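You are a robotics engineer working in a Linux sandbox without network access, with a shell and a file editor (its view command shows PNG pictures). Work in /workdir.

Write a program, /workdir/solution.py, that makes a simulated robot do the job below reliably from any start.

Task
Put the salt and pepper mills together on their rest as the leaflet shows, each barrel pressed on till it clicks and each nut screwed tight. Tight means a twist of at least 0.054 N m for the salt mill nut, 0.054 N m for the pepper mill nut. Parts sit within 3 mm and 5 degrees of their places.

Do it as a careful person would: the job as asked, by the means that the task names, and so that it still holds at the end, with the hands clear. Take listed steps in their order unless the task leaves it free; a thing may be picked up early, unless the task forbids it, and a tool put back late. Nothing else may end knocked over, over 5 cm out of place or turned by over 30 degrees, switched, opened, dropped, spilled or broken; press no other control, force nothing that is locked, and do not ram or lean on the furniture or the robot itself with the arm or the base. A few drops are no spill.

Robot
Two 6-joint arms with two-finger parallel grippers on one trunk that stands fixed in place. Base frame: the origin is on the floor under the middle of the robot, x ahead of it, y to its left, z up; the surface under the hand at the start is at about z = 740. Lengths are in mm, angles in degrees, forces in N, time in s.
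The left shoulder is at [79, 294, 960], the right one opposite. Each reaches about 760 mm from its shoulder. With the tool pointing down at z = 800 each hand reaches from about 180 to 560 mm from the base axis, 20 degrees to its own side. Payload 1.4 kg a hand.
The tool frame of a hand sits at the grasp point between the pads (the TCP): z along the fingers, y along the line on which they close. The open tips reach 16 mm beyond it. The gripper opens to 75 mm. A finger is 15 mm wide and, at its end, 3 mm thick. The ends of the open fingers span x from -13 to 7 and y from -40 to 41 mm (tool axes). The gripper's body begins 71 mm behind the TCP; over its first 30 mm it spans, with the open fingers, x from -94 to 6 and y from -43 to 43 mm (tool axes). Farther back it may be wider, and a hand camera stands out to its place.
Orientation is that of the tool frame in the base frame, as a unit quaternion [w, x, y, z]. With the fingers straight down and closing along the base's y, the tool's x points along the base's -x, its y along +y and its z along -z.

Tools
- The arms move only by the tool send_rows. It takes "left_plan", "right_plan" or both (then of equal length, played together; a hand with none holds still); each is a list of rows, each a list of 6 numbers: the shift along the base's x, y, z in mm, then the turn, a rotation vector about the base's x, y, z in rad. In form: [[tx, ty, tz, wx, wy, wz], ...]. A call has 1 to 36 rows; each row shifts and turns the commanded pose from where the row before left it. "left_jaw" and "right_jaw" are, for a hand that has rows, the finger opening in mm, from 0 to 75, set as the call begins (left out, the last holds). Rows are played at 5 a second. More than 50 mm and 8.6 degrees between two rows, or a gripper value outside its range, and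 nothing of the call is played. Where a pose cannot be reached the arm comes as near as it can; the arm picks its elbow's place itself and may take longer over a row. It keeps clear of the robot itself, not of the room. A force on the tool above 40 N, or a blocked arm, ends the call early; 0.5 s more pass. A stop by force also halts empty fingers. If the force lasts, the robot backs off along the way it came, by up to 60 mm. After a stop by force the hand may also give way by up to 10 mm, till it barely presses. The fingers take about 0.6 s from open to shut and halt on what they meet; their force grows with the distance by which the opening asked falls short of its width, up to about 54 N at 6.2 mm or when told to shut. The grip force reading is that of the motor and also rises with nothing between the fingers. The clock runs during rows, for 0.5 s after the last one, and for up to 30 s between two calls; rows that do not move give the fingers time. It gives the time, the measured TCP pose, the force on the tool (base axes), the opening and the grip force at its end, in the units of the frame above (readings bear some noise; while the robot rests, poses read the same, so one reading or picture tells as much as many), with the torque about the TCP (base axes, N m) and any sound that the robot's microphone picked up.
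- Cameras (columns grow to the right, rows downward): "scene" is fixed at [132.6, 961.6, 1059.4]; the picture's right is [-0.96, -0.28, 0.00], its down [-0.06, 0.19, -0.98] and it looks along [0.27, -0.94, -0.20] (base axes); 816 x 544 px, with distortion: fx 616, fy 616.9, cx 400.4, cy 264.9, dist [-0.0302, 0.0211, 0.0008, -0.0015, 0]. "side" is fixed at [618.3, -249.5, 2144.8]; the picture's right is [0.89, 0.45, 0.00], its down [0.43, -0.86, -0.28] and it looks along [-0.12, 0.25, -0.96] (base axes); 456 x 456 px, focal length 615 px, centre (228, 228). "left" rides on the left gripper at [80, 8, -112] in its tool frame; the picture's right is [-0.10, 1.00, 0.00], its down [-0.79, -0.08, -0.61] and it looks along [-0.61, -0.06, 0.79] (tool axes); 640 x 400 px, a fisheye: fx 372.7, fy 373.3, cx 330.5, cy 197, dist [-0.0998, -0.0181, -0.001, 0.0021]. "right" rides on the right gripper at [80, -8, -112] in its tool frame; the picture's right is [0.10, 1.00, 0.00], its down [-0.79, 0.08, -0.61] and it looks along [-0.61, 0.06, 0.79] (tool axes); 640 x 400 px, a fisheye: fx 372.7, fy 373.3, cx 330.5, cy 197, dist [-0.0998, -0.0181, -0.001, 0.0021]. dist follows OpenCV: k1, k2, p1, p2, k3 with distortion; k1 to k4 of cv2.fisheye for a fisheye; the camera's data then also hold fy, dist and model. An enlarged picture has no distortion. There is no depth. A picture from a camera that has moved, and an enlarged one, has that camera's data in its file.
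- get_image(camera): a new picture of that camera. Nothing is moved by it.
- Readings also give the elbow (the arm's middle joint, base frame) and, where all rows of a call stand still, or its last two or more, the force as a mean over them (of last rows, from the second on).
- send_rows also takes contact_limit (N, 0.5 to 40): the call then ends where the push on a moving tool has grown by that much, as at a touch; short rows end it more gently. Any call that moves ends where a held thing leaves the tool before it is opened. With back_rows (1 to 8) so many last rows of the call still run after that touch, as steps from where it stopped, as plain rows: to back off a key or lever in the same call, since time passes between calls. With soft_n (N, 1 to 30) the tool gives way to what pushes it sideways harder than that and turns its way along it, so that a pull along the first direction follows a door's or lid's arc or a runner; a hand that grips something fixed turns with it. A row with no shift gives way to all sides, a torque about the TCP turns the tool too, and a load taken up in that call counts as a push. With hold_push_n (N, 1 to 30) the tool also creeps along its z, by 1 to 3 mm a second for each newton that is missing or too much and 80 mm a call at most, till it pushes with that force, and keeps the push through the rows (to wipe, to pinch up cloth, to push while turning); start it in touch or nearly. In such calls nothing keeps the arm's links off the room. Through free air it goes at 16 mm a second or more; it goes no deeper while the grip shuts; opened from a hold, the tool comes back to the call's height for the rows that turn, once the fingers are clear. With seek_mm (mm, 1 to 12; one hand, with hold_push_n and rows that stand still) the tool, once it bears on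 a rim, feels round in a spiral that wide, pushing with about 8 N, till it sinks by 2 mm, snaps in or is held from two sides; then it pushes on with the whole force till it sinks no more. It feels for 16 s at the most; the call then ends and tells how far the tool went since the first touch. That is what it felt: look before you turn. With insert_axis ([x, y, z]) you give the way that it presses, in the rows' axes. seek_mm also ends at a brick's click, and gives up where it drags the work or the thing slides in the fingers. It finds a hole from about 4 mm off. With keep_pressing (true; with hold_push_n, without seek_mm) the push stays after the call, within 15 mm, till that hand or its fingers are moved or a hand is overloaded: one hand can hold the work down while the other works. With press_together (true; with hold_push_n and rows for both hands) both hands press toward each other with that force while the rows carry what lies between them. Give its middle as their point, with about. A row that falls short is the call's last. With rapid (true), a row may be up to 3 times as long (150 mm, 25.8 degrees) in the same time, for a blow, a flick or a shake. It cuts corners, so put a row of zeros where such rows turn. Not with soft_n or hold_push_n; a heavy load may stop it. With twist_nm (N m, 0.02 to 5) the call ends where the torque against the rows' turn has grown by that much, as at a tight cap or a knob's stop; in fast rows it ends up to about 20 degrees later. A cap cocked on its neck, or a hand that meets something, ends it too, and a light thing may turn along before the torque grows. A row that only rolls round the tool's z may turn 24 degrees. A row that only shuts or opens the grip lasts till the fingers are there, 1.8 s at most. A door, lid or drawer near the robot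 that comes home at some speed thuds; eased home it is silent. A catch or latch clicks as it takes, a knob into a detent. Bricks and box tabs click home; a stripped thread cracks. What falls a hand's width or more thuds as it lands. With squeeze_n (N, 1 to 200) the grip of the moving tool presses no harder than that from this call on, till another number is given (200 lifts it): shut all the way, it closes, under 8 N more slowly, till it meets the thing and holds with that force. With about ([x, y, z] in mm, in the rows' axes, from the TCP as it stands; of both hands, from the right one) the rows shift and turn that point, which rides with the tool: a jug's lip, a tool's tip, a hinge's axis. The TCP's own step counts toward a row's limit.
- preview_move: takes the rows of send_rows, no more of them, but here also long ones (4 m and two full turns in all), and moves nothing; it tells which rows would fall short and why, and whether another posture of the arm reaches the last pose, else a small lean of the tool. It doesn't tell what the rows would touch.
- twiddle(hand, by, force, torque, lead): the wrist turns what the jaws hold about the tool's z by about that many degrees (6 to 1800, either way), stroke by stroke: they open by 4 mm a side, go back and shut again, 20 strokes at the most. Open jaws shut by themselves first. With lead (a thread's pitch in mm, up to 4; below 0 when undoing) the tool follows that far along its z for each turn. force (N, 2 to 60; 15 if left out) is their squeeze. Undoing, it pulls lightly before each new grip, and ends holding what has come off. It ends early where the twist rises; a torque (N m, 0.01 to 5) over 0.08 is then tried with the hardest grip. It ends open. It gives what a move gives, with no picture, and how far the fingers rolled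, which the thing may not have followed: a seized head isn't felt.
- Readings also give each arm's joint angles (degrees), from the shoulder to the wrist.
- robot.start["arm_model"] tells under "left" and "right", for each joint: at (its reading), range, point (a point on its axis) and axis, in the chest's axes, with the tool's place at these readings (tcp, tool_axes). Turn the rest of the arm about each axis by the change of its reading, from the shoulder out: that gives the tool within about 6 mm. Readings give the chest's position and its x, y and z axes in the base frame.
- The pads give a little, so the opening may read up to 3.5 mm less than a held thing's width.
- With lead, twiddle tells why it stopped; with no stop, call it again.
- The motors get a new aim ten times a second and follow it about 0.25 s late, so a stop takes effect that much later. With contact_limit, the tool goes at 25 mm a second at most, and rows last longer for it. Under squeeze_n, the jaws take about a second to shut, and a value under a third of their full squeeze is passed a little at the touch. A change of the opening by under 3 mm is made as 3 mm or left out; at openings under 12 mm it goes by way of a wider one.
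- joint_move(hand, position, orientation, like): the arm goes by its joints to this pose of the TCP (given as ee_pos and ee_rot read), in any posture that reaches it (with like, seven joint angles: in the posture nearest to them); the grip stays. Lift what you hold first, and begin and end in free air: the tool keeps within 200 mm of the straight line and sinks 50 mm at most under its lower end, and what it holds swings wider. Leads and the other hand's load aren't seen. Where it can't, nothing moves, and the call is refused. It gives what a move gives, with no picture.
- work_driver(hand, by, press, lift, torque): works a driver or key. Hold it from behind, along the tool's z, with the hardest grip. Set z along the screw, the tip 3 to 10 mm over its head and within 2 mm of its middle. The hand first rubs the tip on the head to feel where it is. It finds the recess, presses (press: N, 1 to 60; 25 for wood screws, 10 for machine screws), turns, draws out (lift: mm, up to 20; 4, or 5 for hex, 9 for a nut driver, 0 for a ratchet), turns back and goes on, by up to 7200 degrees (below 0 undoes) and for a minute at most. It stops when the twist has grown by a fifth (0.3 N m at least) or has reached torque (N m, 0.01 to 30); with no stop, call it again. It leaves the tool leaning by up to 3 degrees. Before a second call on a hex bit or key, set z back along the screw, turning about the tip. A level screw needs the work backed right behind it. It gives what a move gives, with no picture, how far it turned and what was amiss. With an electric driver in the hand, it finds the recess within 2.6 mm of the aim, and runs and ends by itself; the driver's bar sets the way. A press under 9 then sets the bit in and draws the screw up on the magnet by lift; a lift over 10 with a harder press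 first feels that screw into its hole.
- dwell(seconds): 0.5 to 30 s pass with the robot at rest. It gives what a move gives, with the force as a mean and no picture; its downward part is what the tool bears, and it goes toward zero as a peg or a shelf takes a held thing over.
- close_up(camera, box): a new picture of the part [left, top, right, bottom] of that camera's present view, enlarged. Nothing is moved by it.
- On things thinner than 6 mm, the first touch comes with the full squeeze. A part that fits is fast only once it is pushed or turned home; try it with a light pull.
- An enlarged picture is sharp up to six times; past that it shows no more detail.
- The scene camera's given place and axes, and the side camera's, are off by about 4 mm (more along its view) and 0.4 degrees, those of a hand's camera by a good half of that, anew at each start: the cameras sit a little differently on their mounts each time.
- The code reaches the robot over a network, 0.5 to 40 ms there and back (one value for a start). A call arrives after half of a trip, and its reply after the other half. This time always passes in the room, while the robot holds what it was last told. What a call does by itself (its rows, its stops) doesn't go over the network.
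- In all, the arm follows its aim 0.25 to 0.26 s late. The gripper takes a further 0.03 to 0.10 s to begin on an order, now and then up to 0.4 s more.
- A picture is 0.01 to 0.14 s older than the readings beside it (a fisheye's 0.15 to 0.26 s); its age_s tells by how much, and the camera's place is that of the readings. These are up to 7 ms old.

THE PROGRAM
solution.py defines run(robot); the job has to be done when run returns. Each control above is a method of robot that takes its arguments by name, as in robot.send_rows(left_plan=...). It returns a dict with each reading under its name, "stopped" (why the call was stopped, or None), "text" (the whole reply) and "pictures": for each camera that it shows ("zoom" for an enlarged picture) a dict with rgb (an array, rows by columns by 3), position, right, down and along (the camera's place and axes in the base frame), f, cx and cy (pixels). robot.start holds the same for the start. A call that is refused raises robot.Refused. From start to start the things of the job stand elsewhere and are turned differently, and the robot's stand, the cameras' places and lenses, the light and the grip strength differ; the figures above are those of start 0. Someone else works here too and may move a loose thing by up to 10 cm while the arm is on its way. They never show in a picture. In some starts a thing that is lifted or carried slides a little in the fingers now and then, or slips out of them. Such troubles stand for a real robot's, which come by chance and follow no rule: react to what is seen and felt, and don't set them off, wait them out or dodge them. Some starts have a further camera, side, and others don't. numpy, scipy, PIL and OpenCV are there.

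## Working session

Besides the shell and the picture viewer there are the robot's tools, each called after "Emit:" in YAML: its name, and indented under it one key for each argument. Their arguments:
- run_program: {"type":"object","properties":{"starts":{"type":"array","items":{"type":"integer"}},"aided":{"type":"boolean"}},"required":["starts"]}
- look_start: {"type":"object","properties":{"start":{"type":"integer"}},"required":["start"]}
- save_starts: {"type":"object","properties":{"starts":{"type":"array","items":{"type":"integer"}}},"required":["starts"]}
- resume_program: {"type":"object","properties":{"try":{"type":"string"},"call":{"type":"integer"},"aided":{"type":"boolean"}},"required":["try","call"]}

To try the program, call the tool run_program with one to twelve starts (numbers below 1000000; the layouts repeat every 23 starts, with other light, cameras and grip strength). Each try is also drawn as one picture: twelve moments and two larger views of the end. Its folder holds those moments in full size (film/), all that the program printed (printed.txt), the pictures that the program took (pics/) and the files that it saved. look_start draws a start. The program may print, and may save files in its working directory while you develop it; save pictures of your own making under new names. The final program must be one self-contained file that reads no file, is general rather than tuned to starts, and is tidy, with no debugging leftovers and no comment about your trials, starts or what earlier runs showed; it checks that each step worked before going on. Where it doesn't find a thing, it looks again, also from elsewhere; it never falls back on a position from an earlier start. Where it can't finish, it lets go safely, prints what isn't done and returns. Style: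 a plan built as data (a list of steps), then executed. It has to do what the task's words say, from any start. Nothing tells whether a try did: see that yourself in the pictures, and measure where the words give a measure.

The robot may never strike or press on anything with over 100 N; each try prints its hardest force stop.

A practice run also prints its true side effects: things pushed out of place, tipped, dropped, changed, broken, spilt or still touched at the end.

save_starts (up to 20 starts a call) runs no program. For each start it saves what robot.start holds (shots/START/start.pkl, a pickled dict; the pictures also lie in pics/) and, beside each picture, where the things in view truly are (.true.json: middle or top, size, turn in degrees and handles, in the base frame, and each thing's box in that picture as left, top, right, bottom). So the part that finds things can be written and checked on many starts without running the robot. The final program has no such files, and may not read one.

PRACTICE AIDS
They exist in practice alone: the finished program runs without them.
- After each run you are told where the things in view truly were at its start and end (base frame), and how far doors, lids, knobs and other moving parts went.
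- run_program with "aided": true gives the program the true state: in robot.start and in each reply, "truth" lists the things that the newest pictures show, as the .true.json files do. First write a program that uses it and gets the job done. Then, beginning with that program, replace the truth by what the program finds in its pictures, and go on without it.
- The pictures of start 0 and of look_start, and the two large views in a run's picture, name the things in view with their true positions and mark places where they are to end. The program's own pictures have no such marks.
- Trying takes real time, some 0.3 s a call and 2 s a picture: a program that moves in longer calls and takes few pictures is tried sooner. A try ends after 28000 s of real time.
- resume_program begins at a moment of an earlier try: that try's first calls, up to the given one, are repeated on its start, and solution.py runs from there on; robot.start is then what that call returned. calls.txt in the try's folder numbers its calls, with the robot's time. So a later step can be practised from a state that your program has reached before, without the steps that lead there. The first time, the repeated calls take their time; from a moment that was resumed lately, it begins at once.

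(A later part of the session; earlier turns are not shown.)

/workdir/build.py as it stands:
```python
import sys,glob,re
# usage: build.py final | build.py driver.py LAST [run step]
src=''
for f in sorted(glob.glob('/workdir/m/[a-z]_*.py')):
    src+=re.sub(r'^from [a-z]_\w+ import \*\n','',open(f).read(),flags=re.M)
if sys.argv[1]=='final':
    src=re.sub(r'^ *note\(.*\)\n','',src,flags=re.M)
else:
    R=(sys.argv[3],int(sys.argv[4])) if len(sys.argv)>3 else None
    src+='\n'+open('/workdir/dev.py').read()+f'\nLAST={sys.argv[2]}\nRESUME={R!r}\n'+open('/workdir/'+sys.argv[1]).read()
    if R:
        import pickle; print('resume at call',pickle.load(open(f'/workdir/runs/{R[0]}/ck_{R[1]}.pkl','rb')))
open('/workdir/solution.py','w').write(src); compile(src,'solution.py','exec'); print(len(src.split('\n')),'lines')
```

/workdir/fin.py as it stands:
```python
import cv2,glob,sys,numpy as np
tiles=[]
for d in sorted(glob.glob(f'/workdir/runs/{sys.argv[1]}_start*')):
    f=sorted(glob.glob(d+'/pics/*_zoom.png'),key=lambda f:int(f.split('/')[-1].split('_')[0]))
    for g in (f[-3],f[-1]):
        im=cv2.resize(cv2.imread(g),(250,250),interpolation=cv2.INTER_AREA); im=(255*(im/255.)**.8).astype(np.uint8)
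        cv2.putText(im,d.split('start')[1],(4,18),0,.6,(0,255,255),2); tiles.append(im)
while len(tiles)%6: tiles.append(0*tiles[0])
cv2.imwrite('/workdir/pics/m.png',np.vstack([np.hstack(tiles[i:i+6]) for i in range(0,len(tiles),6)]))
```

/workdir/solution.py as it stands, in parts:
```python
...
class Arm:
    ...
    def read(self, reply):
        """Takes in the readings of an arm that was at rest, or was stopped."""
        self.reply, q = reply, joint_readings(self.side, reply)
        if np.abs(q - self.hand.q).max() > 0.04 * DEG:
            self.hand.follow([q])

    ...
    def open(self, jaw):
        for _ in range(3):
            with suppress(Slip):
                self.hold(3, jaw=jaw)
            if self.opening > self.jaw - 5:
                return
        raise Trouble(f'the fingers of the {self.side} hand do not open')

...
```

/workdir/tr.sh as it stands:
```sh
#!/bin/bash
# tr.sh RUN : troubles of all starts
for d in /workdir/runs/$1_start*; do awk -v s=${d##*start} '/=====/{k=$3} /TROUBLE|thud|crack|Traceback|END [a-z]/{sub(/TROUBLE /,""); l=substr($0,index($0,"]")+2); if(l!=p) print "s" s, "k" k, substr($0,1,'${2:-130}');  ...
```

```bash
cd /workdir; cp final_035.py solution.py; ./tr.sh 036 170; grep -h "SEATED.*sleeve" runs/036_start268/log.txt; python3 fin.py 036; echo; awk '/===== 9/{p=1} /===== 10/{p=0} p' runs/036_start267/log.txt | grep -v "key \|lower" | cut -c1-150 | head -70; echo; awk '/===== 21/{p=1} /===== 22/{p=0} p' runs/036_start257/log.txt | cut -c1-170 | head -70
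```

```text
s254 k14 [562] the right arm was stopped: stopped in row 7 (right hand): the held thing left the tool; the commanded pose is now the measured one
s257 k8 [261] the left arm was stopped: stopped in row 5 (left hand): the held thing left the tool; the commanded pose is now the measured one
s257 k8 [270] the ring is not where it should be
s257 k21 [1033] the nut is not between the fingers
s258 k5 [167] the left arm was stopped: stopped in row 8 (left hand): the held thing left the tool; the commanded pose is now the measured one
s265 k12 [541] the barrel is not where it should be
s267 k9 [339] no free path is found for the left arm
[486] SEATED salt sleeve [0.4 0.5 1.1] tilt 0.3 TRUE 
[549] SEATED pepper sleeve [ 1.1 -0.5  1. ] tilt 0.7 TRUE 

[338] ===== 9 fit the pepper mill's ring clock 488 real 671 cpu 79
[338] PLAN ring at [ 352.2 -286.9  751. ] left pitch 54 bearing 320 pick 2.6 total 5.4
[339] TROUBLE no free path is found for the left arm
[340] PLAN ring at [ 352.2 -286.9  751. ] left pitch 54 bearing 320 pick 6.5 total 9.3
[340] TROUBLE no free path is found for the left arm
[341] PLAN ring at [ 352.2 -286.9  751. ] right pitch 18 bearing 0 pick 0.0 total 11.6
[344] v140 r see ring 0.79 s4 n188 d[ 0.2 -1.6 -0.6  0.  -0.1] 
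[346] v141 r see ring 0.78 s1 n175 d[ 0.3  0.4 -0.3  0.2 -0.2] 
[353] grip ring 32.7 off [-2.6  0.6 -1.7]  force [-0.  -0.2  0. ] pads on part [ 1.9  0.8 22.9]
[355] v142 r see ring 0.84 s1 n150 d[ 0.3  0.1 -0.8  0.  -0.3] 
[355] place 11.627880488657595 False [420. -90. 740.]
[357] v143 r see ring 0.88 s0 n151 d[ 0.3  0.  -0.3 -0.1 -0.1] 
[374] v144 r see ring 0.80 s0 n191 d[-0.1  0.1 -0.1  0.1 -0.2] 
[374] PLAN ring at [423.5 -88.2 751. ] left pitch 54 bearing 330 pick 1.8 total 4.5
[377] v145 l see ring 0.79 s2 n167 d[ 0.2  0.2 -0.8 -0.3 -0.2] 
[379] v146 l see ring 0.68 s6 n163 d[-0.6 -1.2 -0.2 -0.4 -0.2] 
[383] grip ring 33.1 off [ 1.6 -0.   0.1]  force [0.5 0.1 0.5] pads on part [-0.8  0.3 19.2]
[386] v147 l see ring 0.72 s1 n112 d[ 0.2 -0.3 -0.1 -0.3 -0.4] 
[386] place 3.0267323343644392 True [487.2  31.4 773.3]
[388] v148 l see ring 0.72 s1 n112 d[-0.1 -0.2 -0.  -0.3 -0.1] 
[388] v148 l see shaft 0.56 s11 n127 d[-0.8  0.2 -2.4  0.4 -0.4] 
[388] line_up miss [-4.4 -1.3  1.9] turn [ 0.5  0.7 -0.3]
[390] v149 l see ring 0.73 s0 n113 d[ 0.1 -0.2 -0.  -0.2 -0.1] 
[390] v149 l see shaft 0.53 s3 n132 d[ 0.7  0.5 -0.1  0.2 -0.4] 
[390] line_up miss [-1.4 -0.4 -1.1] turn [ 0.3  0.5 -0.1]
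[391] WATCH cost 0.2 dist 300 from vertical 69 own 74 apart 94
[394] v150 l see rest 0.63 s7 n130 d[-1.   0.3 -0.5 -0.1 -0.2] 
[394] v151 r see rest 0.76 s0 n108 d[-0.8  0.3 -0.3  0.   0.1] 
[394] v152 l see ring 0.83 s0 n108 d[ 0.1 -0.1 -0.  -0.1  0. ] 
[394] v153 r see ring 0.84 s4 n93 d[-0.7 -0.6 -0.   0.5  0.1] 
[394] v154 l see foot 0.53 s2 n316 d[ 1.   0.7  0.3 -0.2 -0.2] MOVED
[394] v155 r see foot 0.77 s3 n338 d[-1.3 -1.1  0.6  0.5  0. ] 
[394] line_up miss [-1.  -0.4  0.2] turn [ 0.4  0.4 -0.3]
[406] met 0.5629252739840922
[411] v156 r see rest 0.76 s1 n112 d[ 0.3  0.4  0.  -0.   0. ] 
[411] v157 l see rest 0.77 s13 n114 d[-1.8 -1.2 -0.8  0.  -0.1] 
[411] v158 r see ring 0.90 s2 n86 d[-1.  -1.2  0.6  0.1 -0. ] 
[411] v159 l see ring 0.74 s1 n102 d[ 0.2  0.   0.1 -0.4 -0.2] 
[411] SEATED pepper ring [0.5 1.4 0.2] tilt 0.3 TRUE 

[989] ===== 21 screw down the salt mill's nut clock 1477 real 2229 cpu 163
[991] STROKE hold left pitch 46 turn pitch 30 angle 90 merit 8
[993] v333 l see head 0.63 s1 n125 d[ 0.3  0.6 -0.3  0.  -0.2] 
[993]     key 3.5 now 14.5 peak 4 next 4 world 22.8
[995] v334 r see nut 0.54 s2 n166 d[ 0.6 -0.3  0.4  1.1  0.3] 
[997] v335 l see head 0.66 s1 n125 d[ 0.5 -0.1 -0.1  0.  -0.2] 
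[997]     key 4.0 now 10.0 peak 4 next 3 world 23.3
[997] v336 r see head 0.76 s5 n118 d[ 0.4 -0.1  0.  -0.7 -0. ] 
[997]     key 15.0 now 20.0 peak 7 next 4 world 34.3
[997] v337 l see nut 0.62 s2 n164 d[ 0.8 -0.6 -0.2  0.4 -1.1] 
[997] v338 r see nut 0.57 s2 n152 d[-0.2 -0.   0.1  0.9 -0. ] 
[997] gap 4.71
[1001] turned sq 10 by 90 Mz 50 -20 [-3.  -0.7 -8.5] 
[1004] v339 l see head 0.67 s8 n126 d[-1.3 -0.  -0.   0.3 -0. ] 
[1004]     key 15.0 now 48.0 peak 4 next 3 world 34.3
[1004] v340 r see head 0.72 s4 n116 d[ 0.5 -1.7  0.3  0.1 -0.1] 
[1004]     key 16.0 now 58.0 peak 6 next 5 world 35.3
[1004] v341 l see nut 0.66 s3 n166 d[ 1.1 -0.7 -0.5  0.5 -1.3] 
[1004] v342 r see nut 0.57 s2 n162 d[-0.1  0.6 -0.1  0.6 -0.1] 
[1004] gap 4.71
[1011] turned sq 10 by 90 Mz 40 0 [ 1.1 -1.3  1.1] 
[1014] v343 l see head 0.68 s5 n119 d[ 1.2 -0.3 -0.   0.3 -0.1] 
[1014]     key 35.0 now 36.0 peak 5 next 2 world 54.3
[1014] v344 r see head 0.68 s4 n126 d[ 1.4 -1.4  0.2 -0.2 -0.2] 
[1014]     key 21.5 now 22.0 peak 4 next 3 world 40.8
[1014] v345 l see nut 0.60 s2 n171 d[ 0.9 -1.  -0.4 -0.2 -0.6] 
[1014] v346 r see nut 0.59 s4 n160 d[-0.1  0.3 -0.4  1.   0.9] 
[1014] gap 4.62
[1020] turned sq 10 by 90 Mz 30 30 [ 1.1 -1.2 -2.2] 
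[1023] v347 l see head 0.68 s4 n125 d[0.3 0.9 0.1 0.1 0. ] 
[1023]     key 35.0 now 35.0 peak 4 next 3 world 54.3
[1023] v348 r see head 0.70 s2 n119 d[ 0.4 -0.5  0.1 -0.4  0.2] 
[1023]     key 35.0 now 40.5 peak 2 next 2 world 54.3
[1023] v349 l see nut 0.61 s1 n173 d[ 0.6 -0.6 -0.4 -0.9 -0.4] 
[1023] v350 r see nut 0.59 s2 n164 d[ 0.1 -0.1 -0.1  0.7  0.4] 
[1023] gap 4.35
[1033] TROUBLE the nut is not between the fingers
[1039] STROKE hold right pitch 46 turn pitch 36 angle 90 merit 7
[1041] v351 r see head 0.59 s5 n124 d[-2.1 -1.7 -0.6 -0.2  0.4] 
[1041]     key 34.0 now 13.0 peak 3 next 2 world 53.3
[1043] v352 l see nut 0.56 s1 n164 d[-0.1 -0.3 -0.3 -0.3 -0.6] 
[1045] v353 r see head 0.61 s4 n123 d[-1.2 -0.9  0.8 -0.   0.2] 
[1045]     key 34.0 now 31.5 peak 2 next 2 world 53.3
[1045] v354 l see head 0.74 s7 n114 d[0.2 0.2 0.  0.2 0.7] 
[1045]     key 19.0 now 43.0 peak 5 next 4 world 38.3
[1045] v355 r see nut 0.67 s6 n173 d[ 0.   0.5  0.3  1.  -1.3] 
[1045] v356 l see nut 0.53 s4 n168 d[ 0.7 -0.2 -0.6  0.2 -0.7] 
[1045] gap 4.41
[1051] turned sq 10 by 90 Mz 20 -10 [-1.  -1.9 -1.1] 
[1054] v357 r see head 0.59 s5 n128 d[-1.7 -1.3  0.6 -0.2  0.3] 
[1054]     key 19.0 now 21.5 peak 5 next 4 world 38.3
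[1054] v358 l see head 0.78 s3 n90 d[-1.3 -1.   0.2  0.1  0.1] 
[1054]     key 19.0 now 19.0 peak 5 next 2 world 38.3
[1054] v359 r see nut 0.69 s2 n170 d[ 1.2  1.1 -0.6  0.7 -0.3] 
[1054] v360 l see nut 0.63 s2 n169 d[ 0.8 -0.2 -0.4 -0.  -0.3] 
[1054] gap 4.29
[1058] turned sq 10 by 90 Mz 40 -30 [-2.9 -0.2 -2.5] 
[1061] v361 r see head 0.52 s6 n120 d[-0.2 -0.5  0.6 -0.   0.4] 
[1061]     key 19.0 now 13.0 peak 4 next 3 world 38.3
[1061] v362 l see head 0.69 s1 n122 d[-0.4  0.2  0.2  0.2  0.3] 
[1061]     key 19.0 now 3.0 peak 3 next 2 world 38.3
[1061] v363 r see nut 0.60 s2 n172 d[ 1.7  1.4 -0.7  0.6 -0.3] 
[1061] v364 l see nut 0.58 s1 n164 d[ 0.4 -0.2 -0.4 -0.6 -0.1] 
[1061] gap 4.22
[1066] turned sq 10 by 90 Mz 0 0 [-0.7 -2.5 -2.9] 
[1069] v365 r see head 0.59 s11 n125 d[-1.3 -1.6  0.1 -0.2  0.2] 
[1069]     key 19.0 now 13.0 peak 5 next 3 world 38.3
[1069] v366 l see head 0.71 s2 n118 d[-0.4 -0.5 -0.  -0.   0.5] 
[1069]     key 19.0 now 22.5 peak 3 next 3 world 38.3
[1069] v367 r see nut 0.63 s2 n163 d[ 0.9  0.8 -0.8  0.9 -0.5] 
```

View /workdir/pics/m.png

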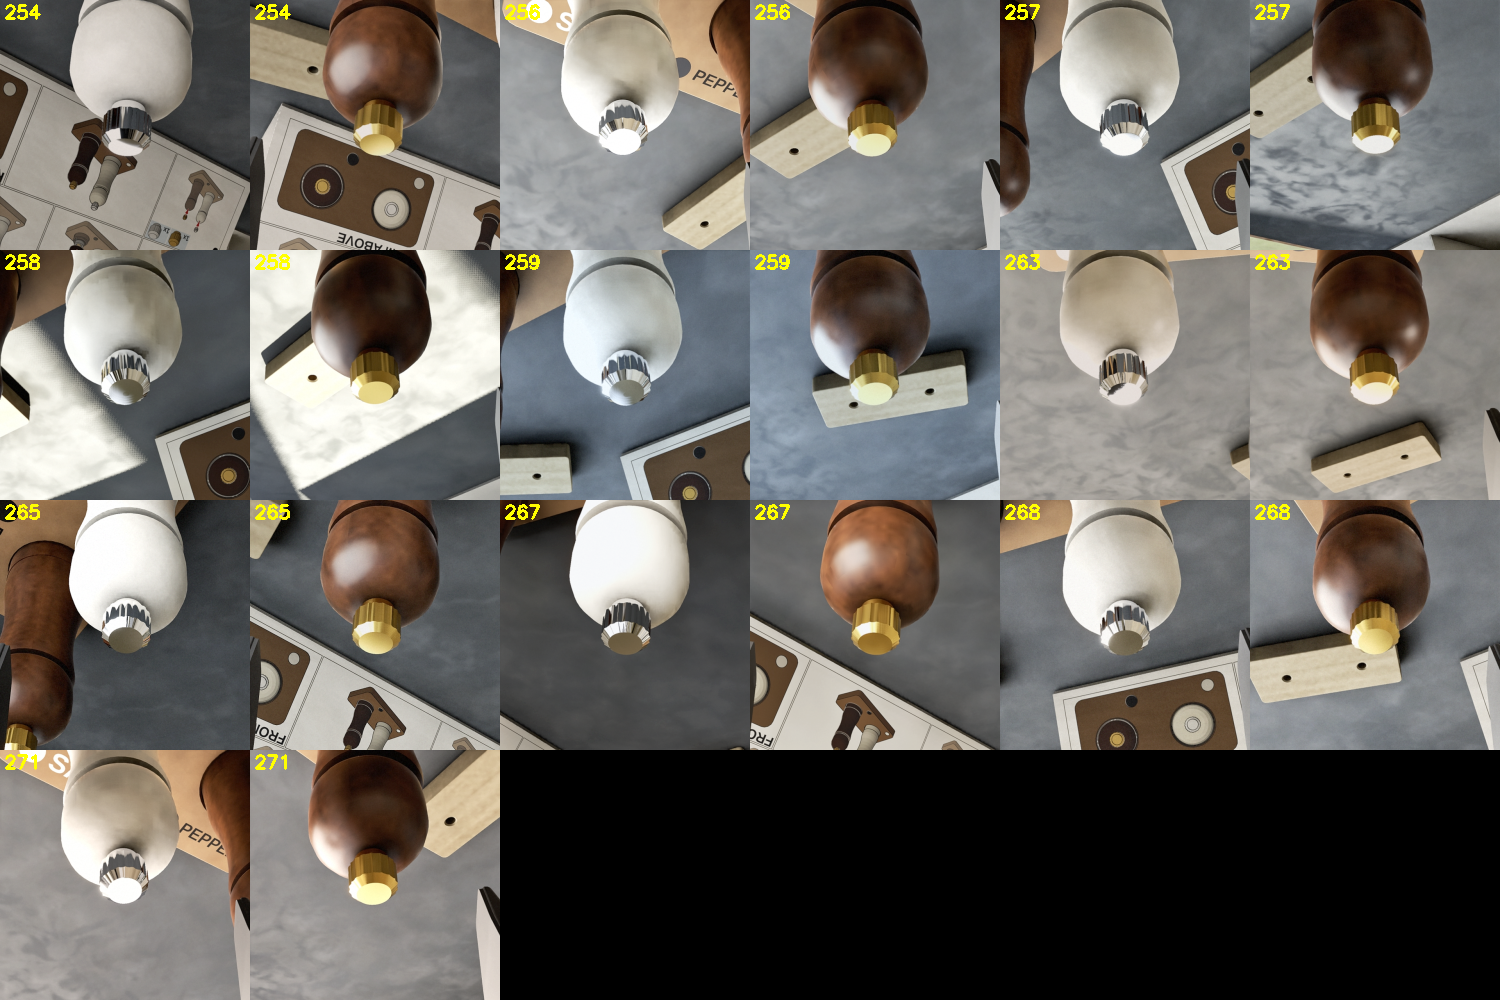

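```bash
cd /workdir; python3 build.py final; cmp solution.py final_035.py && cmp solution.py runs/035_start232/solution.py && echo same; sed -n 210,355p solution.py; sed -n 500,795p solution.py
```

```text
2661 lines
same

def pick_edges(edges, chosen):
    return Edges(edges.points[chosen], edges.tangents[chosen])


def join_edges(parts):
    return Edges(*(np.concatenate(field) for field in zip(*parts)))


def moved_edges(T, edges):
    return Edges(carry(T, edges.points), edges.tangents @ np.swapaxes(T[..., :3, :3], -1, -2))


def polyline(corners, step=1.0):
    """Edge samples along straight lines from corner to corner."""
    parts = []
    for a, b in itertools.pairwise(np.array(corners, float)):
        count = max(1, round(np.linalg.norm(b - a) / step))
        parts.append(Edges(a + (b - a) * ((np.arange(count) + 0.5) / count)[:, None], np.tile(unit(b - a), (count, 1))))
    return join_edges(parts)


def arc(centre, radius, step, start=0.0, sweep=2 * np.pi):
    count = max(3, round(radius * sweep / step))
    a = start + sweep * (np.arange(count) + 0.5) / count
    return Edges(centre + radius * np.c_[np.cos(a), np.sin(a), 0 * a], np.c_[-np.sin(a), np.cos(a), 0 * a])


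def grid(*axes):
    return np.stack(np.meshgrid(*axes, indexing='ij'), -1).reshape(-1, len(axes))


def box_corners(low, high):
    return grid(*zip(low, high)).astype(float)


def box_edges(low, high, eye, step=1.0):
    """The edges of a box that border on a face turned to the eye."""
    parts = []
    for a, b in itertools.combinations(box_corners(low, high), 2):
        shared = a == b
        if shared.sum() == 2 and (shared & np.where(a == low, eye < a, eye > a)).any():
            parts.append(polyline([a, b], step))
    return join_edges(parts)


def evened(edges, eye, centre, step):
    """One sample at the most for each small cell of the view from the eye."""
    cells = np.round(unit(edges.points - eye) * np.linalg.norm(eye - centre) / step) @ [1, 4e3, 16e6]
    return pick_edges(edges, np.sort(np.unique(cells, return_index=True)[1]))


class Hull:
    """The convex hull of some corners."""

    def __init__(self, corners):
        self.corners = np.array(corners, float)
        self.planes = np.unique(np.round(ConvexHull(corners).equations, 4), axis=0)

    def distance(self, points):
        return (points @ self.planes[:, :3].T + self.planes[:, 3]).max(-1)

    def hides(self, eye, points, grow=-0.1):
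        slope = (points - eye) @ self.planes[:, :3].T
        slope[np.abs(slope) < 1e-9] = 1e-9
        cut = (grow - self.planes[:, :3] @ eye - self.planes[:, 3]) / slope
        return np.where(slope < 0, cut, 0).max(1) < np.where(slope > 0, cut, 1).min(1).clip(None, 1)


class Block(Hull):
    """A box with the lines that mark it out in a picture; they repeat every period round its z."""
    round = False
    key_period = None

    def __init__(self, low, high, lines, period):
        super().__init__(box_corners(low, high))
        self.lines, self.period = join_edges(lines), period
        self.centre, self.restings, self.leanings = self.corners.mean(0), [np.eye(4)], []
        self.skin = grid(*(np.linspace(a, b, round((b - a) / 10) + 1) for a, b in zip(low[:2], high[:2])), high[2:])

    def edges(self, eye, key=None):
        return self.lines

    def leans(self, T):
        return False


class Lathe:
    """A turned part, given by its section as (radius, height) corners, counter-clockwise.

    It can lie at rest with its axis at each of the tilts, in degrees; at any other it leans on something.
    A keyed part also has features that repeat every key_period round its axis; key(eye) gives their edges.
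    The bands (radius, bottom, top) are the cylinders that the hand has to keep clear of.
    """
    round = True

    def __init__(self, section, tilts, key=None, key_period=None, bands=None):
        self.section = np.array(section, float)
        self.key, self.key_period = key, key_period
        self.radius, self.height = self.section.max(0)
        self.bands = bands or [(self.radius, 0, self.height)]
        self.corners = box_corners((-self.radius, -self.radius, 0), (self.radius, self.radius, self.height))
        self.centre = self.corners.mean(0)
        self.sides = np.roll(self.section, -1, 0) - self.section
        self.normals = unit(self.sides[:, ::-1] * [1, -1])
        self.sharp = (self.normals * np.roll(self.normals, 1, 0)).sum(1) < 0.85
        self.step = min(1.3, self.radius / 12)
        self.side_of, self.part_of = self._spread(np.linalg.norm(self.sides, axis=1) / self.step)
        self.corner_of, turn = self._spread(self.section[:, 0] * 2 * np.pi / self.step)
        self.angle_of = 2 * np.pi * turn
        self.solid = np.zeros((int(self.height * 10) + 21, int(self.radius * 10) + 11), np.uint8)
        cv2.fillPoly(self.solid, [np.round((self.section + [0, 1]) * 10).astype(np.int32)], 1)
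        self.solid = cv2.erode(self.solid, np.ones((3, 3), np.uint8))
        self.skin = np.concatenate([arc((0, 0, z), radius, 9).points for radius, bottom, top in self.bands
                                    for z in np.linspace(bottom, top, int((top - bottom) / 9) + 2)])
        self.restings = [self._resting(angle * DEG) for angle in tilts]
        self.leanings = list(filter(self.leans, map(self._resting, np.arange(12, 180, 12) * DEG)))

    def leans(self, T):
        return min(abs(tilt(T) - tilt(resting)) for resting in self.restings) * self.height > 4

    def _resting(self, angle):
        lowest = ((self.section - [0, self.height / 2]) @ [-np.sin(angle), np.cos(angle)]).min()
        return shift(z=-lowest) @ spin(1, angle) @ shift(*-self.centre)

    @staticmethod
    def _spread(counts):
        counts = np.ceil(counts).astype(int)
        return np.repeat(np.arange(len(counts)), counts), np.concatenate([(np.arange(n) + 0.5) / max(n, 1) for n in counts])

    def hides(self, eye, points):
        ray = unit(eye - points)
        a = np.maximum((ray[:, :2] ** 2).sum(1), 1e-6)
        b = (ray[:, :2] * points[:, :2]).sum(1) / a
        half = np.sqrt(np.maximum(b ** 2 - ((points[:, :2] ** 2).sum(1) - self.radius ** 2) / a, 0))
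        ends = np.sort((np.array([0, self.height]) - points[:, 2:]) / (ray[:, 2:] + 1e-9), axis=1)
        first, last = np.maximum(np.maximum(-b - half, ends[:, 0]), 0.5), np.minimum(-b + half, ends[:, 1])
        X = points[:, None] + ray[:, None] * (first[:, None] + (last - first)[:, None] * np.linspace(0, 1, 24) ** 1.5)[..., None]
        rows = np.clip(X[..., 2] * 10 + 10.5, 0, self.solid.shape[0] - 1).astype(int)
        columns = np.minimum(np.hypot(X[..., 0], X[..., 1]) * 10 + 0.5, self.solid.shape[1] - 1).astype(int)
        return (last > first) & self.solid[rows, columns].any(1)

    def turned_edges(self, eye):
        """The outline and the creases of the turned body, hidden or not."""
        out, bearing = np.hypot(eye[0], eye[1]), np.arctan2(eye[1], eye[0])
        at = self.section[self.side_of] + self.sides[self.side_of] * self.part_of[:, None]

# ---------------------------------------------------------------- pictures and model fitting

FINGER_HULLS = [Hull([(x, y, z) for x, z, thick in outline for y in (0, thick)]) for outline in (
    ((5.5, 15, 2.8), (-6.5, 14, 2.8), (6.5, -14, 7), (-27, -14, 5)),
    ((6.5, -14, 7), (-27, -14, 5), (6, -55, 24), (6, -71, 24), (-70, -58, 20), (-70, -71, 24)),
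    ((-62, -51, 22), (-62, -71, 24), (-94, -57, 24), (-94, -71, 24)))]
PALM_HULL = Hull(box_corners((-94, -45, -101), (6, 45, -70)))
Fit = namedtuple('Fit', 'pose support points backing surprise information pull')


def hand_hides(eye, points, opening, grow):
    """Which points the hand hides from the eye, all in tool axes."""
    hidden = PALM_HULL.hides(eye, points, grow)
    for mirror, hull in itertools.product(([1, 1, 1], [1, -1, 1]), FINGER_HULLS):
        hidden |= hull.hides(eye * mirror - [0, opening / 2, 0], points * mirror - [0, opening / 2, 0], grow)
    return hidden


def thinned(edges, count):
    return pick_edges(edges, np.linspace(0, len(edges.points) - 1, count).astype(int))


def sample(image, pixels):
    flat = pixels.reshape(-1, 2).astype(np.float32)
    grid = np.resize(flat, (len(flat) // 1024 + 1, 1024, 2))
    values = cv2.remap(image, grid, None, cv2.INTER_LINEAR, borderMode=cv2.BORDER_REPLICATE)
    return values.reshape(-1, image.shape[2])[:len(flat)].reshape(pixels.shape[:-1] + (-1,))


class View:
    """An enlarged picture, with its edges as a field of doubled angles at several scales."""

    def __init__(self, picture):
        self.rgb = picture['rgb']
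        self.f, self.centre = picture['f'], np.array([picture['cx'], picture['cy']]) - 0.5
        self.size = np.array(self.rgb.shape[1::-1])
        self.image = cv2.GaussianBlur((self.rgb.astype(np.float32) / 255 + 0.01) ** 0.7, (0, 0), 0.8)
        gx, gy = (cv2.Sobel(self.image, -1, *order, scale=1 / 8) for order in ((1, 0), (0, 1)))
        doubled = np.dstack([(gx * gx - gy * gy).sum(2), 2 * (gx * gy).sum(2)])
        power = np.hypot(doubled[..., 0], doubled[..., 1])
        self.floor = max(0.009, 3.5 * np.sqrt(np.percentile(power[::4, ::4], 35)))
        self.contrast = np.sqrt(power)
        crest = cv2.Canny((gx * 8000).astype(np.int16), (gy * 8000).astype(np.int16), 16, 16, L2gradient=True) > 0
        self.fields = {'crest': doubled * (crest / (power + self.floor ** 2))[..., None].astype(np.float32)}

    def field(self, level):
        if level not in self.fields:
            pooled = cv2.resize(self.fields['crest'], None, fx=0.5 ** level, fy=0.5 ** level, interpolation=cv2.INTER_AREA)
            pooled = cv2.GaussianBlur(pooled, (0, 0), 0.9) * np.float32(2.4 * 2 ** level)
            self.fields[level] = pooled / np.maximum(np.hypot(pooled[..., :1], pooled[..., 1:]), 1)
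        return self.fields[level]

    def project(self, points):
        return points[..., :2] / np.maximum(points[..., 2:], 1) * self.f + self.centre

    def rays(self, pixels):
        return np.concatenate([(pixels - self.centre) / self.f, np.ones(pixels.shape[:-1] + (1,))], -1)

    def holds(self, pixels, margin=4):
        return ((pixels > margin) & (pixels < self.size - 1 - margin)).all(-1)

    def agreement(self, edges, level):
        """How well the picture bears out each edge sample (camera axes), from 0 to 1, and its pixel."""
        P, T = edges
        pixels = self.project(P)
        tx, ty = T[..., 0] * P[..., 2] - P[..., 0] * T[..., 2], T[..., 1] * P[..., 2] - P[..., 1] * T[..., 2]
        seen = sample(self.field(level), (pixels + 0.5) * 0.5 ** level - 0.5)
        along = np.maximum((seen[..., 0] * (ty * ty - tx * tx) - seen[..., 1] * 2 * tx * ty) / (tx * tx + ty * ty + 1e-9), 0)
        return along ** 2 / (np.hypot(seen[..., 0], seen[..., 1]) + 1e-3), pixels

    def relief(self, edges):
        """How much a short piece round each edge sample stands out, from 0 to 1, and its stroke in the picture."""
        piece = self.project(edges.points[..., None, :] + edges.tangents[..., None, :] * np.linspace(-0.9, 0.9, 4)[:, None])
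        stroke = piece[..., -1, :] - piece[..., 0, :]
        a, b = (sample(self.image, piece + unit(stroke)[..., None, ::-1] * [side, -side]).mean(-2) for side in (1.3, -1.3))
        contrast = np.linalg.norm(a - b, axis=-1) / (np.linalg.norm(a + b, axis=-1) / 2 + 0.3)
        return contrast / (contrast + 0.08), stroke

    def match(self, edges, reach):
        """The nearest edge across each sample: its weight, its offset in pixels, and the sample's plane."""
        P, T = edges
        pixels, plane = self.project(P), unit(np.cross(T, P))
        normal = unit(plane[:, :2])
        tangent = normal[:, ::-1] * [1, -1]
        offsets = np.arange(-int(reach) - 3, int(reach) + 4)
        strip = sample(self.image, pixels[:, None, None] + offsets[:, None, None] * normal[:, None, None]
                       + np.array([-1.5, 0, 1.5])[:, None] * tangent[:, None, None])
        across = ((strip[:, 2:] - strip[:, :-2]).mean(2) ** 2).sum(-1) / 4
        along = ((strip[:, 1:-1, 2] - strip[:, 1:-1, 0]) ** 2).sum(-1) / 9
        quality = across / (across + self.floor ** 2 + 6 * along)
        slope = np.sqrt(across)
        peak = (slope[:, 1:-1] >= slope[:, :-2]) & (slope[:, 1:-1] > slope[:, 2:])
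        merit = peak * quality[:, 1:-1] * slope[:, 1:-1] ** 0.3 * np.exp(-0.5 * (offsets[2:-2] / (0.6 * reach)) ** 2)
        i, j = np.arange(len(P)), merit.argmax(1)
        a, b, c = slope[i, j], slope[i, j + 1], slope[i, j + 2]
        offset = offsets[j + 2] + np.clip(0.5 * (a - c) / np.minimum(a - 2 * b + c, -1e-9), -0.5, 0.5)
        return (merit[i, j] > 0) * quality[i, j + 1] * self.holds(pixels), offset, plane


def normal_motion(view, T, edges, plane):
    """Pixels that each edge sample (in the thing's axes) moves across itself for a twist of the thing."""
    pixels_a_mm = view.f / carry(T, edges.points)[:, 2] / np.linalg.norm(plane[:, :2], axis=1)
    own = plane @ T[:3, :3]
    return np.c_[own, np.cross(edges.points, own)] * pixels_a_mm[:, None]


def twisted(T, twists):
    out = shift(*twists[:, :3].T)
    out[:, :3, :3] = Rotation.from_rotvec(twists[:, 3:]).as_matrix()
    return T @ out


def best_apart(places, scores, gap, count):
    """Indices of the best scores whose places keep at least the gap between them."""
    chosen, free = [], np.ones(len(scores), bool)
    while free.any() and len(chosen) < count:
        chosen.append(np.where(free, scores, -np.inf).argmax())
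        free &= np.abs(places - places[chosen[-1]]).max(1) > gap
    return chosen


def search(view, T, root, edges):
    """Likely poses within a Gaussian prior about T; the columns of root are its axes."""
    seen = moved_edges(T, edges)
    motion = normal_motion(view, T, edges, unit(np.cross(seen.tangents, seen.points))) @ root
    _, spread, axes = np.linalg.svd(motion / np.sqrt(len(motion)), full_matrices=False)
    spread, basis = np.maximum(spread, 1e-3), root @ axes.T
    level = 1
    while level < 5 and np.prod(2 * np.floor(3.5 * spread / 2 ** level) + 1) > 4000:
        level += 1
    places, reach = np.zeros((1, 6)), 3.5 * spread
    for level in range(level, 0, -1):
        steps = np.minimum(np.floor(reach / 2 ** level), 20)
        places = (places[:, None] + grid(*(np.arange(-n, n + 1) * 2 ** level for n in steps))).reshape(-1, 6)
        odds = ((places / spread) ** 2).sum(1)
        places, odds = places[odds < 20], odds[odds < 20]
        agreement, pixels = view.agreement(moved_edges(twisted(T, places / spread @ basis.T), thinned(edges, 100)), level)
        scores = (agreement * view.holds(pixels)).mean(1) - 0.008 * odds
        places = places[best_apart(places, scores, 1.5 * 2 ** level, 5 if level > 1 else 3)]
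        reach = np.minimum(3.5 * spread, 2 ** (level - 1))
    return twisted(T, places / spread @ basis.T)


def refine(view, T, prior, root, edges_at):
    """Gauss-Newton on the edges from the pose T, held to the Gaussian prior."""
    for step, reach in enumerate((4, 4, 3, 2.5, 2, 2)):
        if step in (0, 3):
            edges = edges_at(T)
        if len(edges.points) < 12:
            return None
        weight, offset, plane = view.match(moved_edges(T, edges), reach)
        motion = normal_motion(view, T, edges, plane)
        backing = weight / (1 + (offset / 1.2) ** 4)
        weight = weight / (1 + (2.5 * offset / reach) ** 2) ** 2 / 0.7 ** 2
        information = motion.T @ (motion * weight[:, None])
        off = to_twist(inverse(prior) @ T)
        pull = motion.T @ (weight * offset) + information @ off
        sigmas = np.linalg.solve(root.T @ information @ root + np.eye(6), root.T @ pull)
        T = prior @ from_twist(root @ sigmas)
    return Fit(T, backing.mean(), edges.points, backing, sigmas @ sigmas, information, pull)


def fit(view, prior, covariance, edges_at):
    """The best pose of a thing in camera axes, given a prior and its visible edges for any pose."""
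    values, vectors = np.linalg.eigh(covariance)
    root = vectors * np.sqrt(np.maximum(values, 1e-12))
    edges = edges_at(prior)
    if len(edges.points) < 12:
        return None
    fits = [refine(view, T, prior, root, edges_at) for T in search(view, prior, root, edges)]
    return max(filter(None, fits), key=lambda found: found.support - 0.008 * found.surprise, default=None)


class Template:
    """A shape's edges from every direction, to try many poses at once."""

    def __init__(self, shape):
        self.shape = shape
        angles = np.arange(0, 181, 5) * DEG if shape.round else [0.0]
        views = [thinned(shape.edges(shape.centre + 400 * np.array([np.sin(a), 0, np.cos(a)])), 120) for a in angles]
        self.edges = Edges(*(np.array(field, np.float32) for field in zip(*views)))

    def scores(self, view, open_view, poses, level, every):
        """The mean agreement for each pose in camera axes; what the picture cannot show counts a little."""
        which = np.zeros(len(poses), int)
        if self.shape.round:
            eye = unit(inverse(poses)[:, :3, 3] - self.shape.centre)
            which = np.round(np.arccos(eye[:, 2]) / (5 * DEG)).astype(int)
            poses = poses @ spin(2, np.arctan2(eye[:, 1], eye[:, 0]))
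        edges = Edges(*(field[:, every // 2::every][which] for field in self.edges))
        agreement, pixels = view.agreement(moved_edges(poses.astype(np.float32), edges), level)
        cells = np.clip(pixels / 8, 0, np.array(open_view.shape[::-1]) - 1).astype(int)
        return np.where(view.holds(pixels) & open_view[cells[..., 1], cells[..., 0]], agreement, 0.15).mean(1)


def detect(view, camera, open_view, template, resting, spots, floor, count):
    """The best (score, pose) for a shape that lies on the table as resting says.

    spots(step) gives the places to try and floor(places) their heights; open_view marks the 8 px cells that show the table.
    """
    shape, from_base = template.shape, inverse(camera)
    size = np.ptp(shape.corners, axis=0)
    period = shape.period if not shape.round else 2 * np.pi * (abs(resting[2, 2]) < 0.999)
    anywhere = spots(20)
    if not len(anywhere):
        return []
    pixels_a_mm = view.f / np.percentile(carry(from_base, np.c_[anywhere, np.full(len(anywhere), TABLE)])[:, 2], 30)
    level = int(np.clip(np.log2(pixels_a_mm * np.sort(size)[1] / 6), 1, 4))
    step = 1.2 * 2 ** level / pixels_a_mm
    turns = max(1, round(period * size.max() / 2.5 / step))
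    turn_step = period / turns
    places = spots(step)
    places = np.c_[np.repeat(places, turns, 0), np.tile(np.arange(turns) * turn_step, len(places))]

    def poses(at):
        return shift(at[:, 0], at[:, 1], floor(at)) @ spin(2, at[:, 2]) @ resting

    def rate(at, level, every):
        return np.concatenate([template.scores(view, open_view, from_base @ poses(part), level, every)
                               for part in np.array_split(at, len(at) // 8000 + 1)])

    if not len(places):
        return []
    places = places[np.argsort(-rate(places, level, 6))[:1500]]
    places = places[best_apart(places / [step, step, turn_step + 1e-9], rate(places, level, 2), 1.5, 6 * count)]
    around = grid([-1, 0, 1], [-1, 0, 1], [-1, 0, 1] if period else [0])
    for _ in range(level + 1):
        step, turn_step, level = step / 2, turn_step / 2, max(level - 1, 1)
        trials = places[:, None] + around * [step, step, turn_step]
        scores = rate(trials.reshape(-1, 3), level, 1).reshape(len(places), -1)
        places, scores = trials[np.arange(len(places)), scores.argmax(1)], scores.max(1)
    return [(scores[i], poses(places)[i]) for i in best_apart(places[:, :2], scores, size.min() / 2, count)]


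# ---------------------------------------------------------------- what is believed about arms and things

def spread(x, y, z, roll_deg, pitch_deg, yaw_deg):
    """The covariance of a twist with these standard deviations."""
    return np.diag(np.square([x, y, z, roll_deg * DEG, pitch_deg * DEG, yaw_deg * DEG]))


def turned(T, covariance):
    """A twist's covariance, taken from the frame T to the frame that T is given in."""
    return adjoint(T) @ covariance @ adjoint(T).T


class Belief:
    """A Kalman filter over the errors of the arms, the cameras and the things' poses."""

    def __init__(self):
        self.covariance = np.zeros((0, 0))
        self.members = []

    def enrol(self, member, covariance):
        first = len(self.covariance)
        self.covariance = block_diag(self.covariance, covariance)
        self.members.append(member)
        return slice(first, len(self.covariance))

    def rows(self, columns):
        return np.eye(len(self.covariance))[columns]

    def replace(self, columns, rows, noise=0.0):
        """The errors in these columns become rows @ (all errors), plus noise."""
        self.covariance[columns] = rows @ self.covariance
        self.covariance[:, columns] = self.covariance @ rows.T
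        self.covariance[columns, columns] += noise

    def update(self, H, information, pull):
        """Takes in a measurement of H @ (all errors), given in information form."""
        PH = self.covariance @ H.T
        gain = PH @ np.linalg.inv(np.eye(len(H)) + information @ H @ PH)
        P = self.covariance - gain @ information @ PH.T
        self.covariance = (P + P.T) / 2
        change = gain @ pull
        for member in self.members:
            member.correct(change[member.columns])


class Frame:
    """A pose on a parent frame (None is the room), known up to a small twist in its own axes."""

    def __init__(self, belief, parent, local, covariance):
        self.belief, self.parent, self.local = belief, parent, local
        self.columns = belief.enrol(self, covariance)

    @property
    def pose(self):
        return self.parent.pose @ self.local if self.parent else self.local

    def sensitivity(self):
        """The twist of this frame that each of the filter's errors causes."""
        own = self.belief.rows(self.columns)
        return own + adjoint(inverse(self.local)) @ self.parent.sensitivity() if self.parent else own
```

```bash
cd /workdir; python3 - <<'EOF'
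import ast,re,collections
src=open('solution.py').read(); tree=ast.parse(src)
names=collections.Counter(re.findall(r'[A-Za-z_]\w*',src))
defs=[n.name for n in ast.walk(tree) if isinstance(n,(ast.FunctionDef,ast.ClassDef))]+[t.id for n in tree.body if isinstance(n,ast.Assign) for x in n.targets for t in ast.walk(x) if isinstance(t,ast.Name)]
print('unused:',[d for d in defs if names[d]<2 and not d.startswith('__')])
for f in ast.walk(tree):
    if isinstance(f,ast.FunctionDef):
        st={n.id for n in ast.walk(f) if isinstance(n,ast.Name) and isinstance(n.ctx,ast.Store)}; ld={n.id for n in ast.walk(f) if isinstance(n,ast.Name) and isinstance(n.ctx,ast.Load)}
        if st-ld-{'_'}: print(f.name,st-ld-{'_'})
print(max(map(len,src.split('\n'))), re.findall(r'(?i).*\b(?:trial|debug|todo|start \d|earlier run)\b.*',src))
EOF
grep -n "print(" solution.py; grep -n "^ *#" solution.py
```

```text
unused: ['run']
144 []
2558:        print(f"The {mill.name} mill's nut has taken a twist of {max(twists) / 1000:.2f} N m.")
2629:                print(f'Trying again to {step.words}, because {trouble}.')
2655:        print('Both mills are put together.')
2660:    print(f'Stopped because {reason}. Not done:', '; '.join(step.words for step in undone + job.undone(PLAN[-1:])))
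41:# ---------------------------------------------------------------- rigid motions
128:# ---------------------------------------------------------------- the arms' build
206:# ---------------------------------------------------------------- shapes of the things
484:# How each part is handled. seat: its height over the floor of the recess. entries: the heights above the seat at which
485:# it enters another thing closely. slides: the height at which it may be let go. sits: the height under which it is then seen
486:# to be on. grips: the heights on the part at which it is taken from its top and from its bottom. width: its width there.
501:# ---------------------------------------------------------------- pictures and model fitting
735:# ---------------------------------------------------------------- what is believed about arms and things
916:# ---------------------------------------------------------------- one arm: its moves and its pictures
1110:# ---------------------------------------------------------------- the things on the table
1464:# ---------------------------------------------------------------- choosing grasps, places and paths
1466:# Grasps by the lean of the hand and its bearing. The last leans hold the part with the very tips, to reach farther.
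1482:# A place for a part: its pose, the motions that the hand also makes there, the things that the fingers
1483:# may come close to, and what the rest of the way costs for each of the TURNS of the part.
1850:# ---------------------------------------------------------------- the work
1892:    # -- getting about
1921:    # -- finding the things
2081:    # -- taking and setting down
2245:    # -- building the mills
2573:    # -- troubles
```

```bash
cd /workdir && cmp solution.py final_035.py && echo same && wc -l solution.py && cat fin.py
```

```text
same
2660 solution.py
import cv2,glob,sys,numpy as np
tiles=[]
for d in sorted(glob.glob(f'/workdir/runs/{sys.argv[1]}_start*')):
    f=sorted(glob.glob(d+'/pics/*_zoom.png'),key=lambda f:int(f.split('/')[-1].split('_')[0]))
    for g in (f[-3],f[-1]):
        im=cv2.resize(cv2.imread(g),(250,250),interpolation=cv2.INTER_AREA); im=(255*(im/255.)**.8).astype(np.uint8)
        cv2.putText(im,d.split('start')[1],(4,18),0,.6,(0,255,255),2); tiles.append(im)
while len(tiles)%6: tiles.append(0*tiles[0])
cv2.imwrite('/workdir/pics/m.png',np.vstack([np.hstack(tiles[i:i+6]) for i in range(0,len(tiles),6)]))
```

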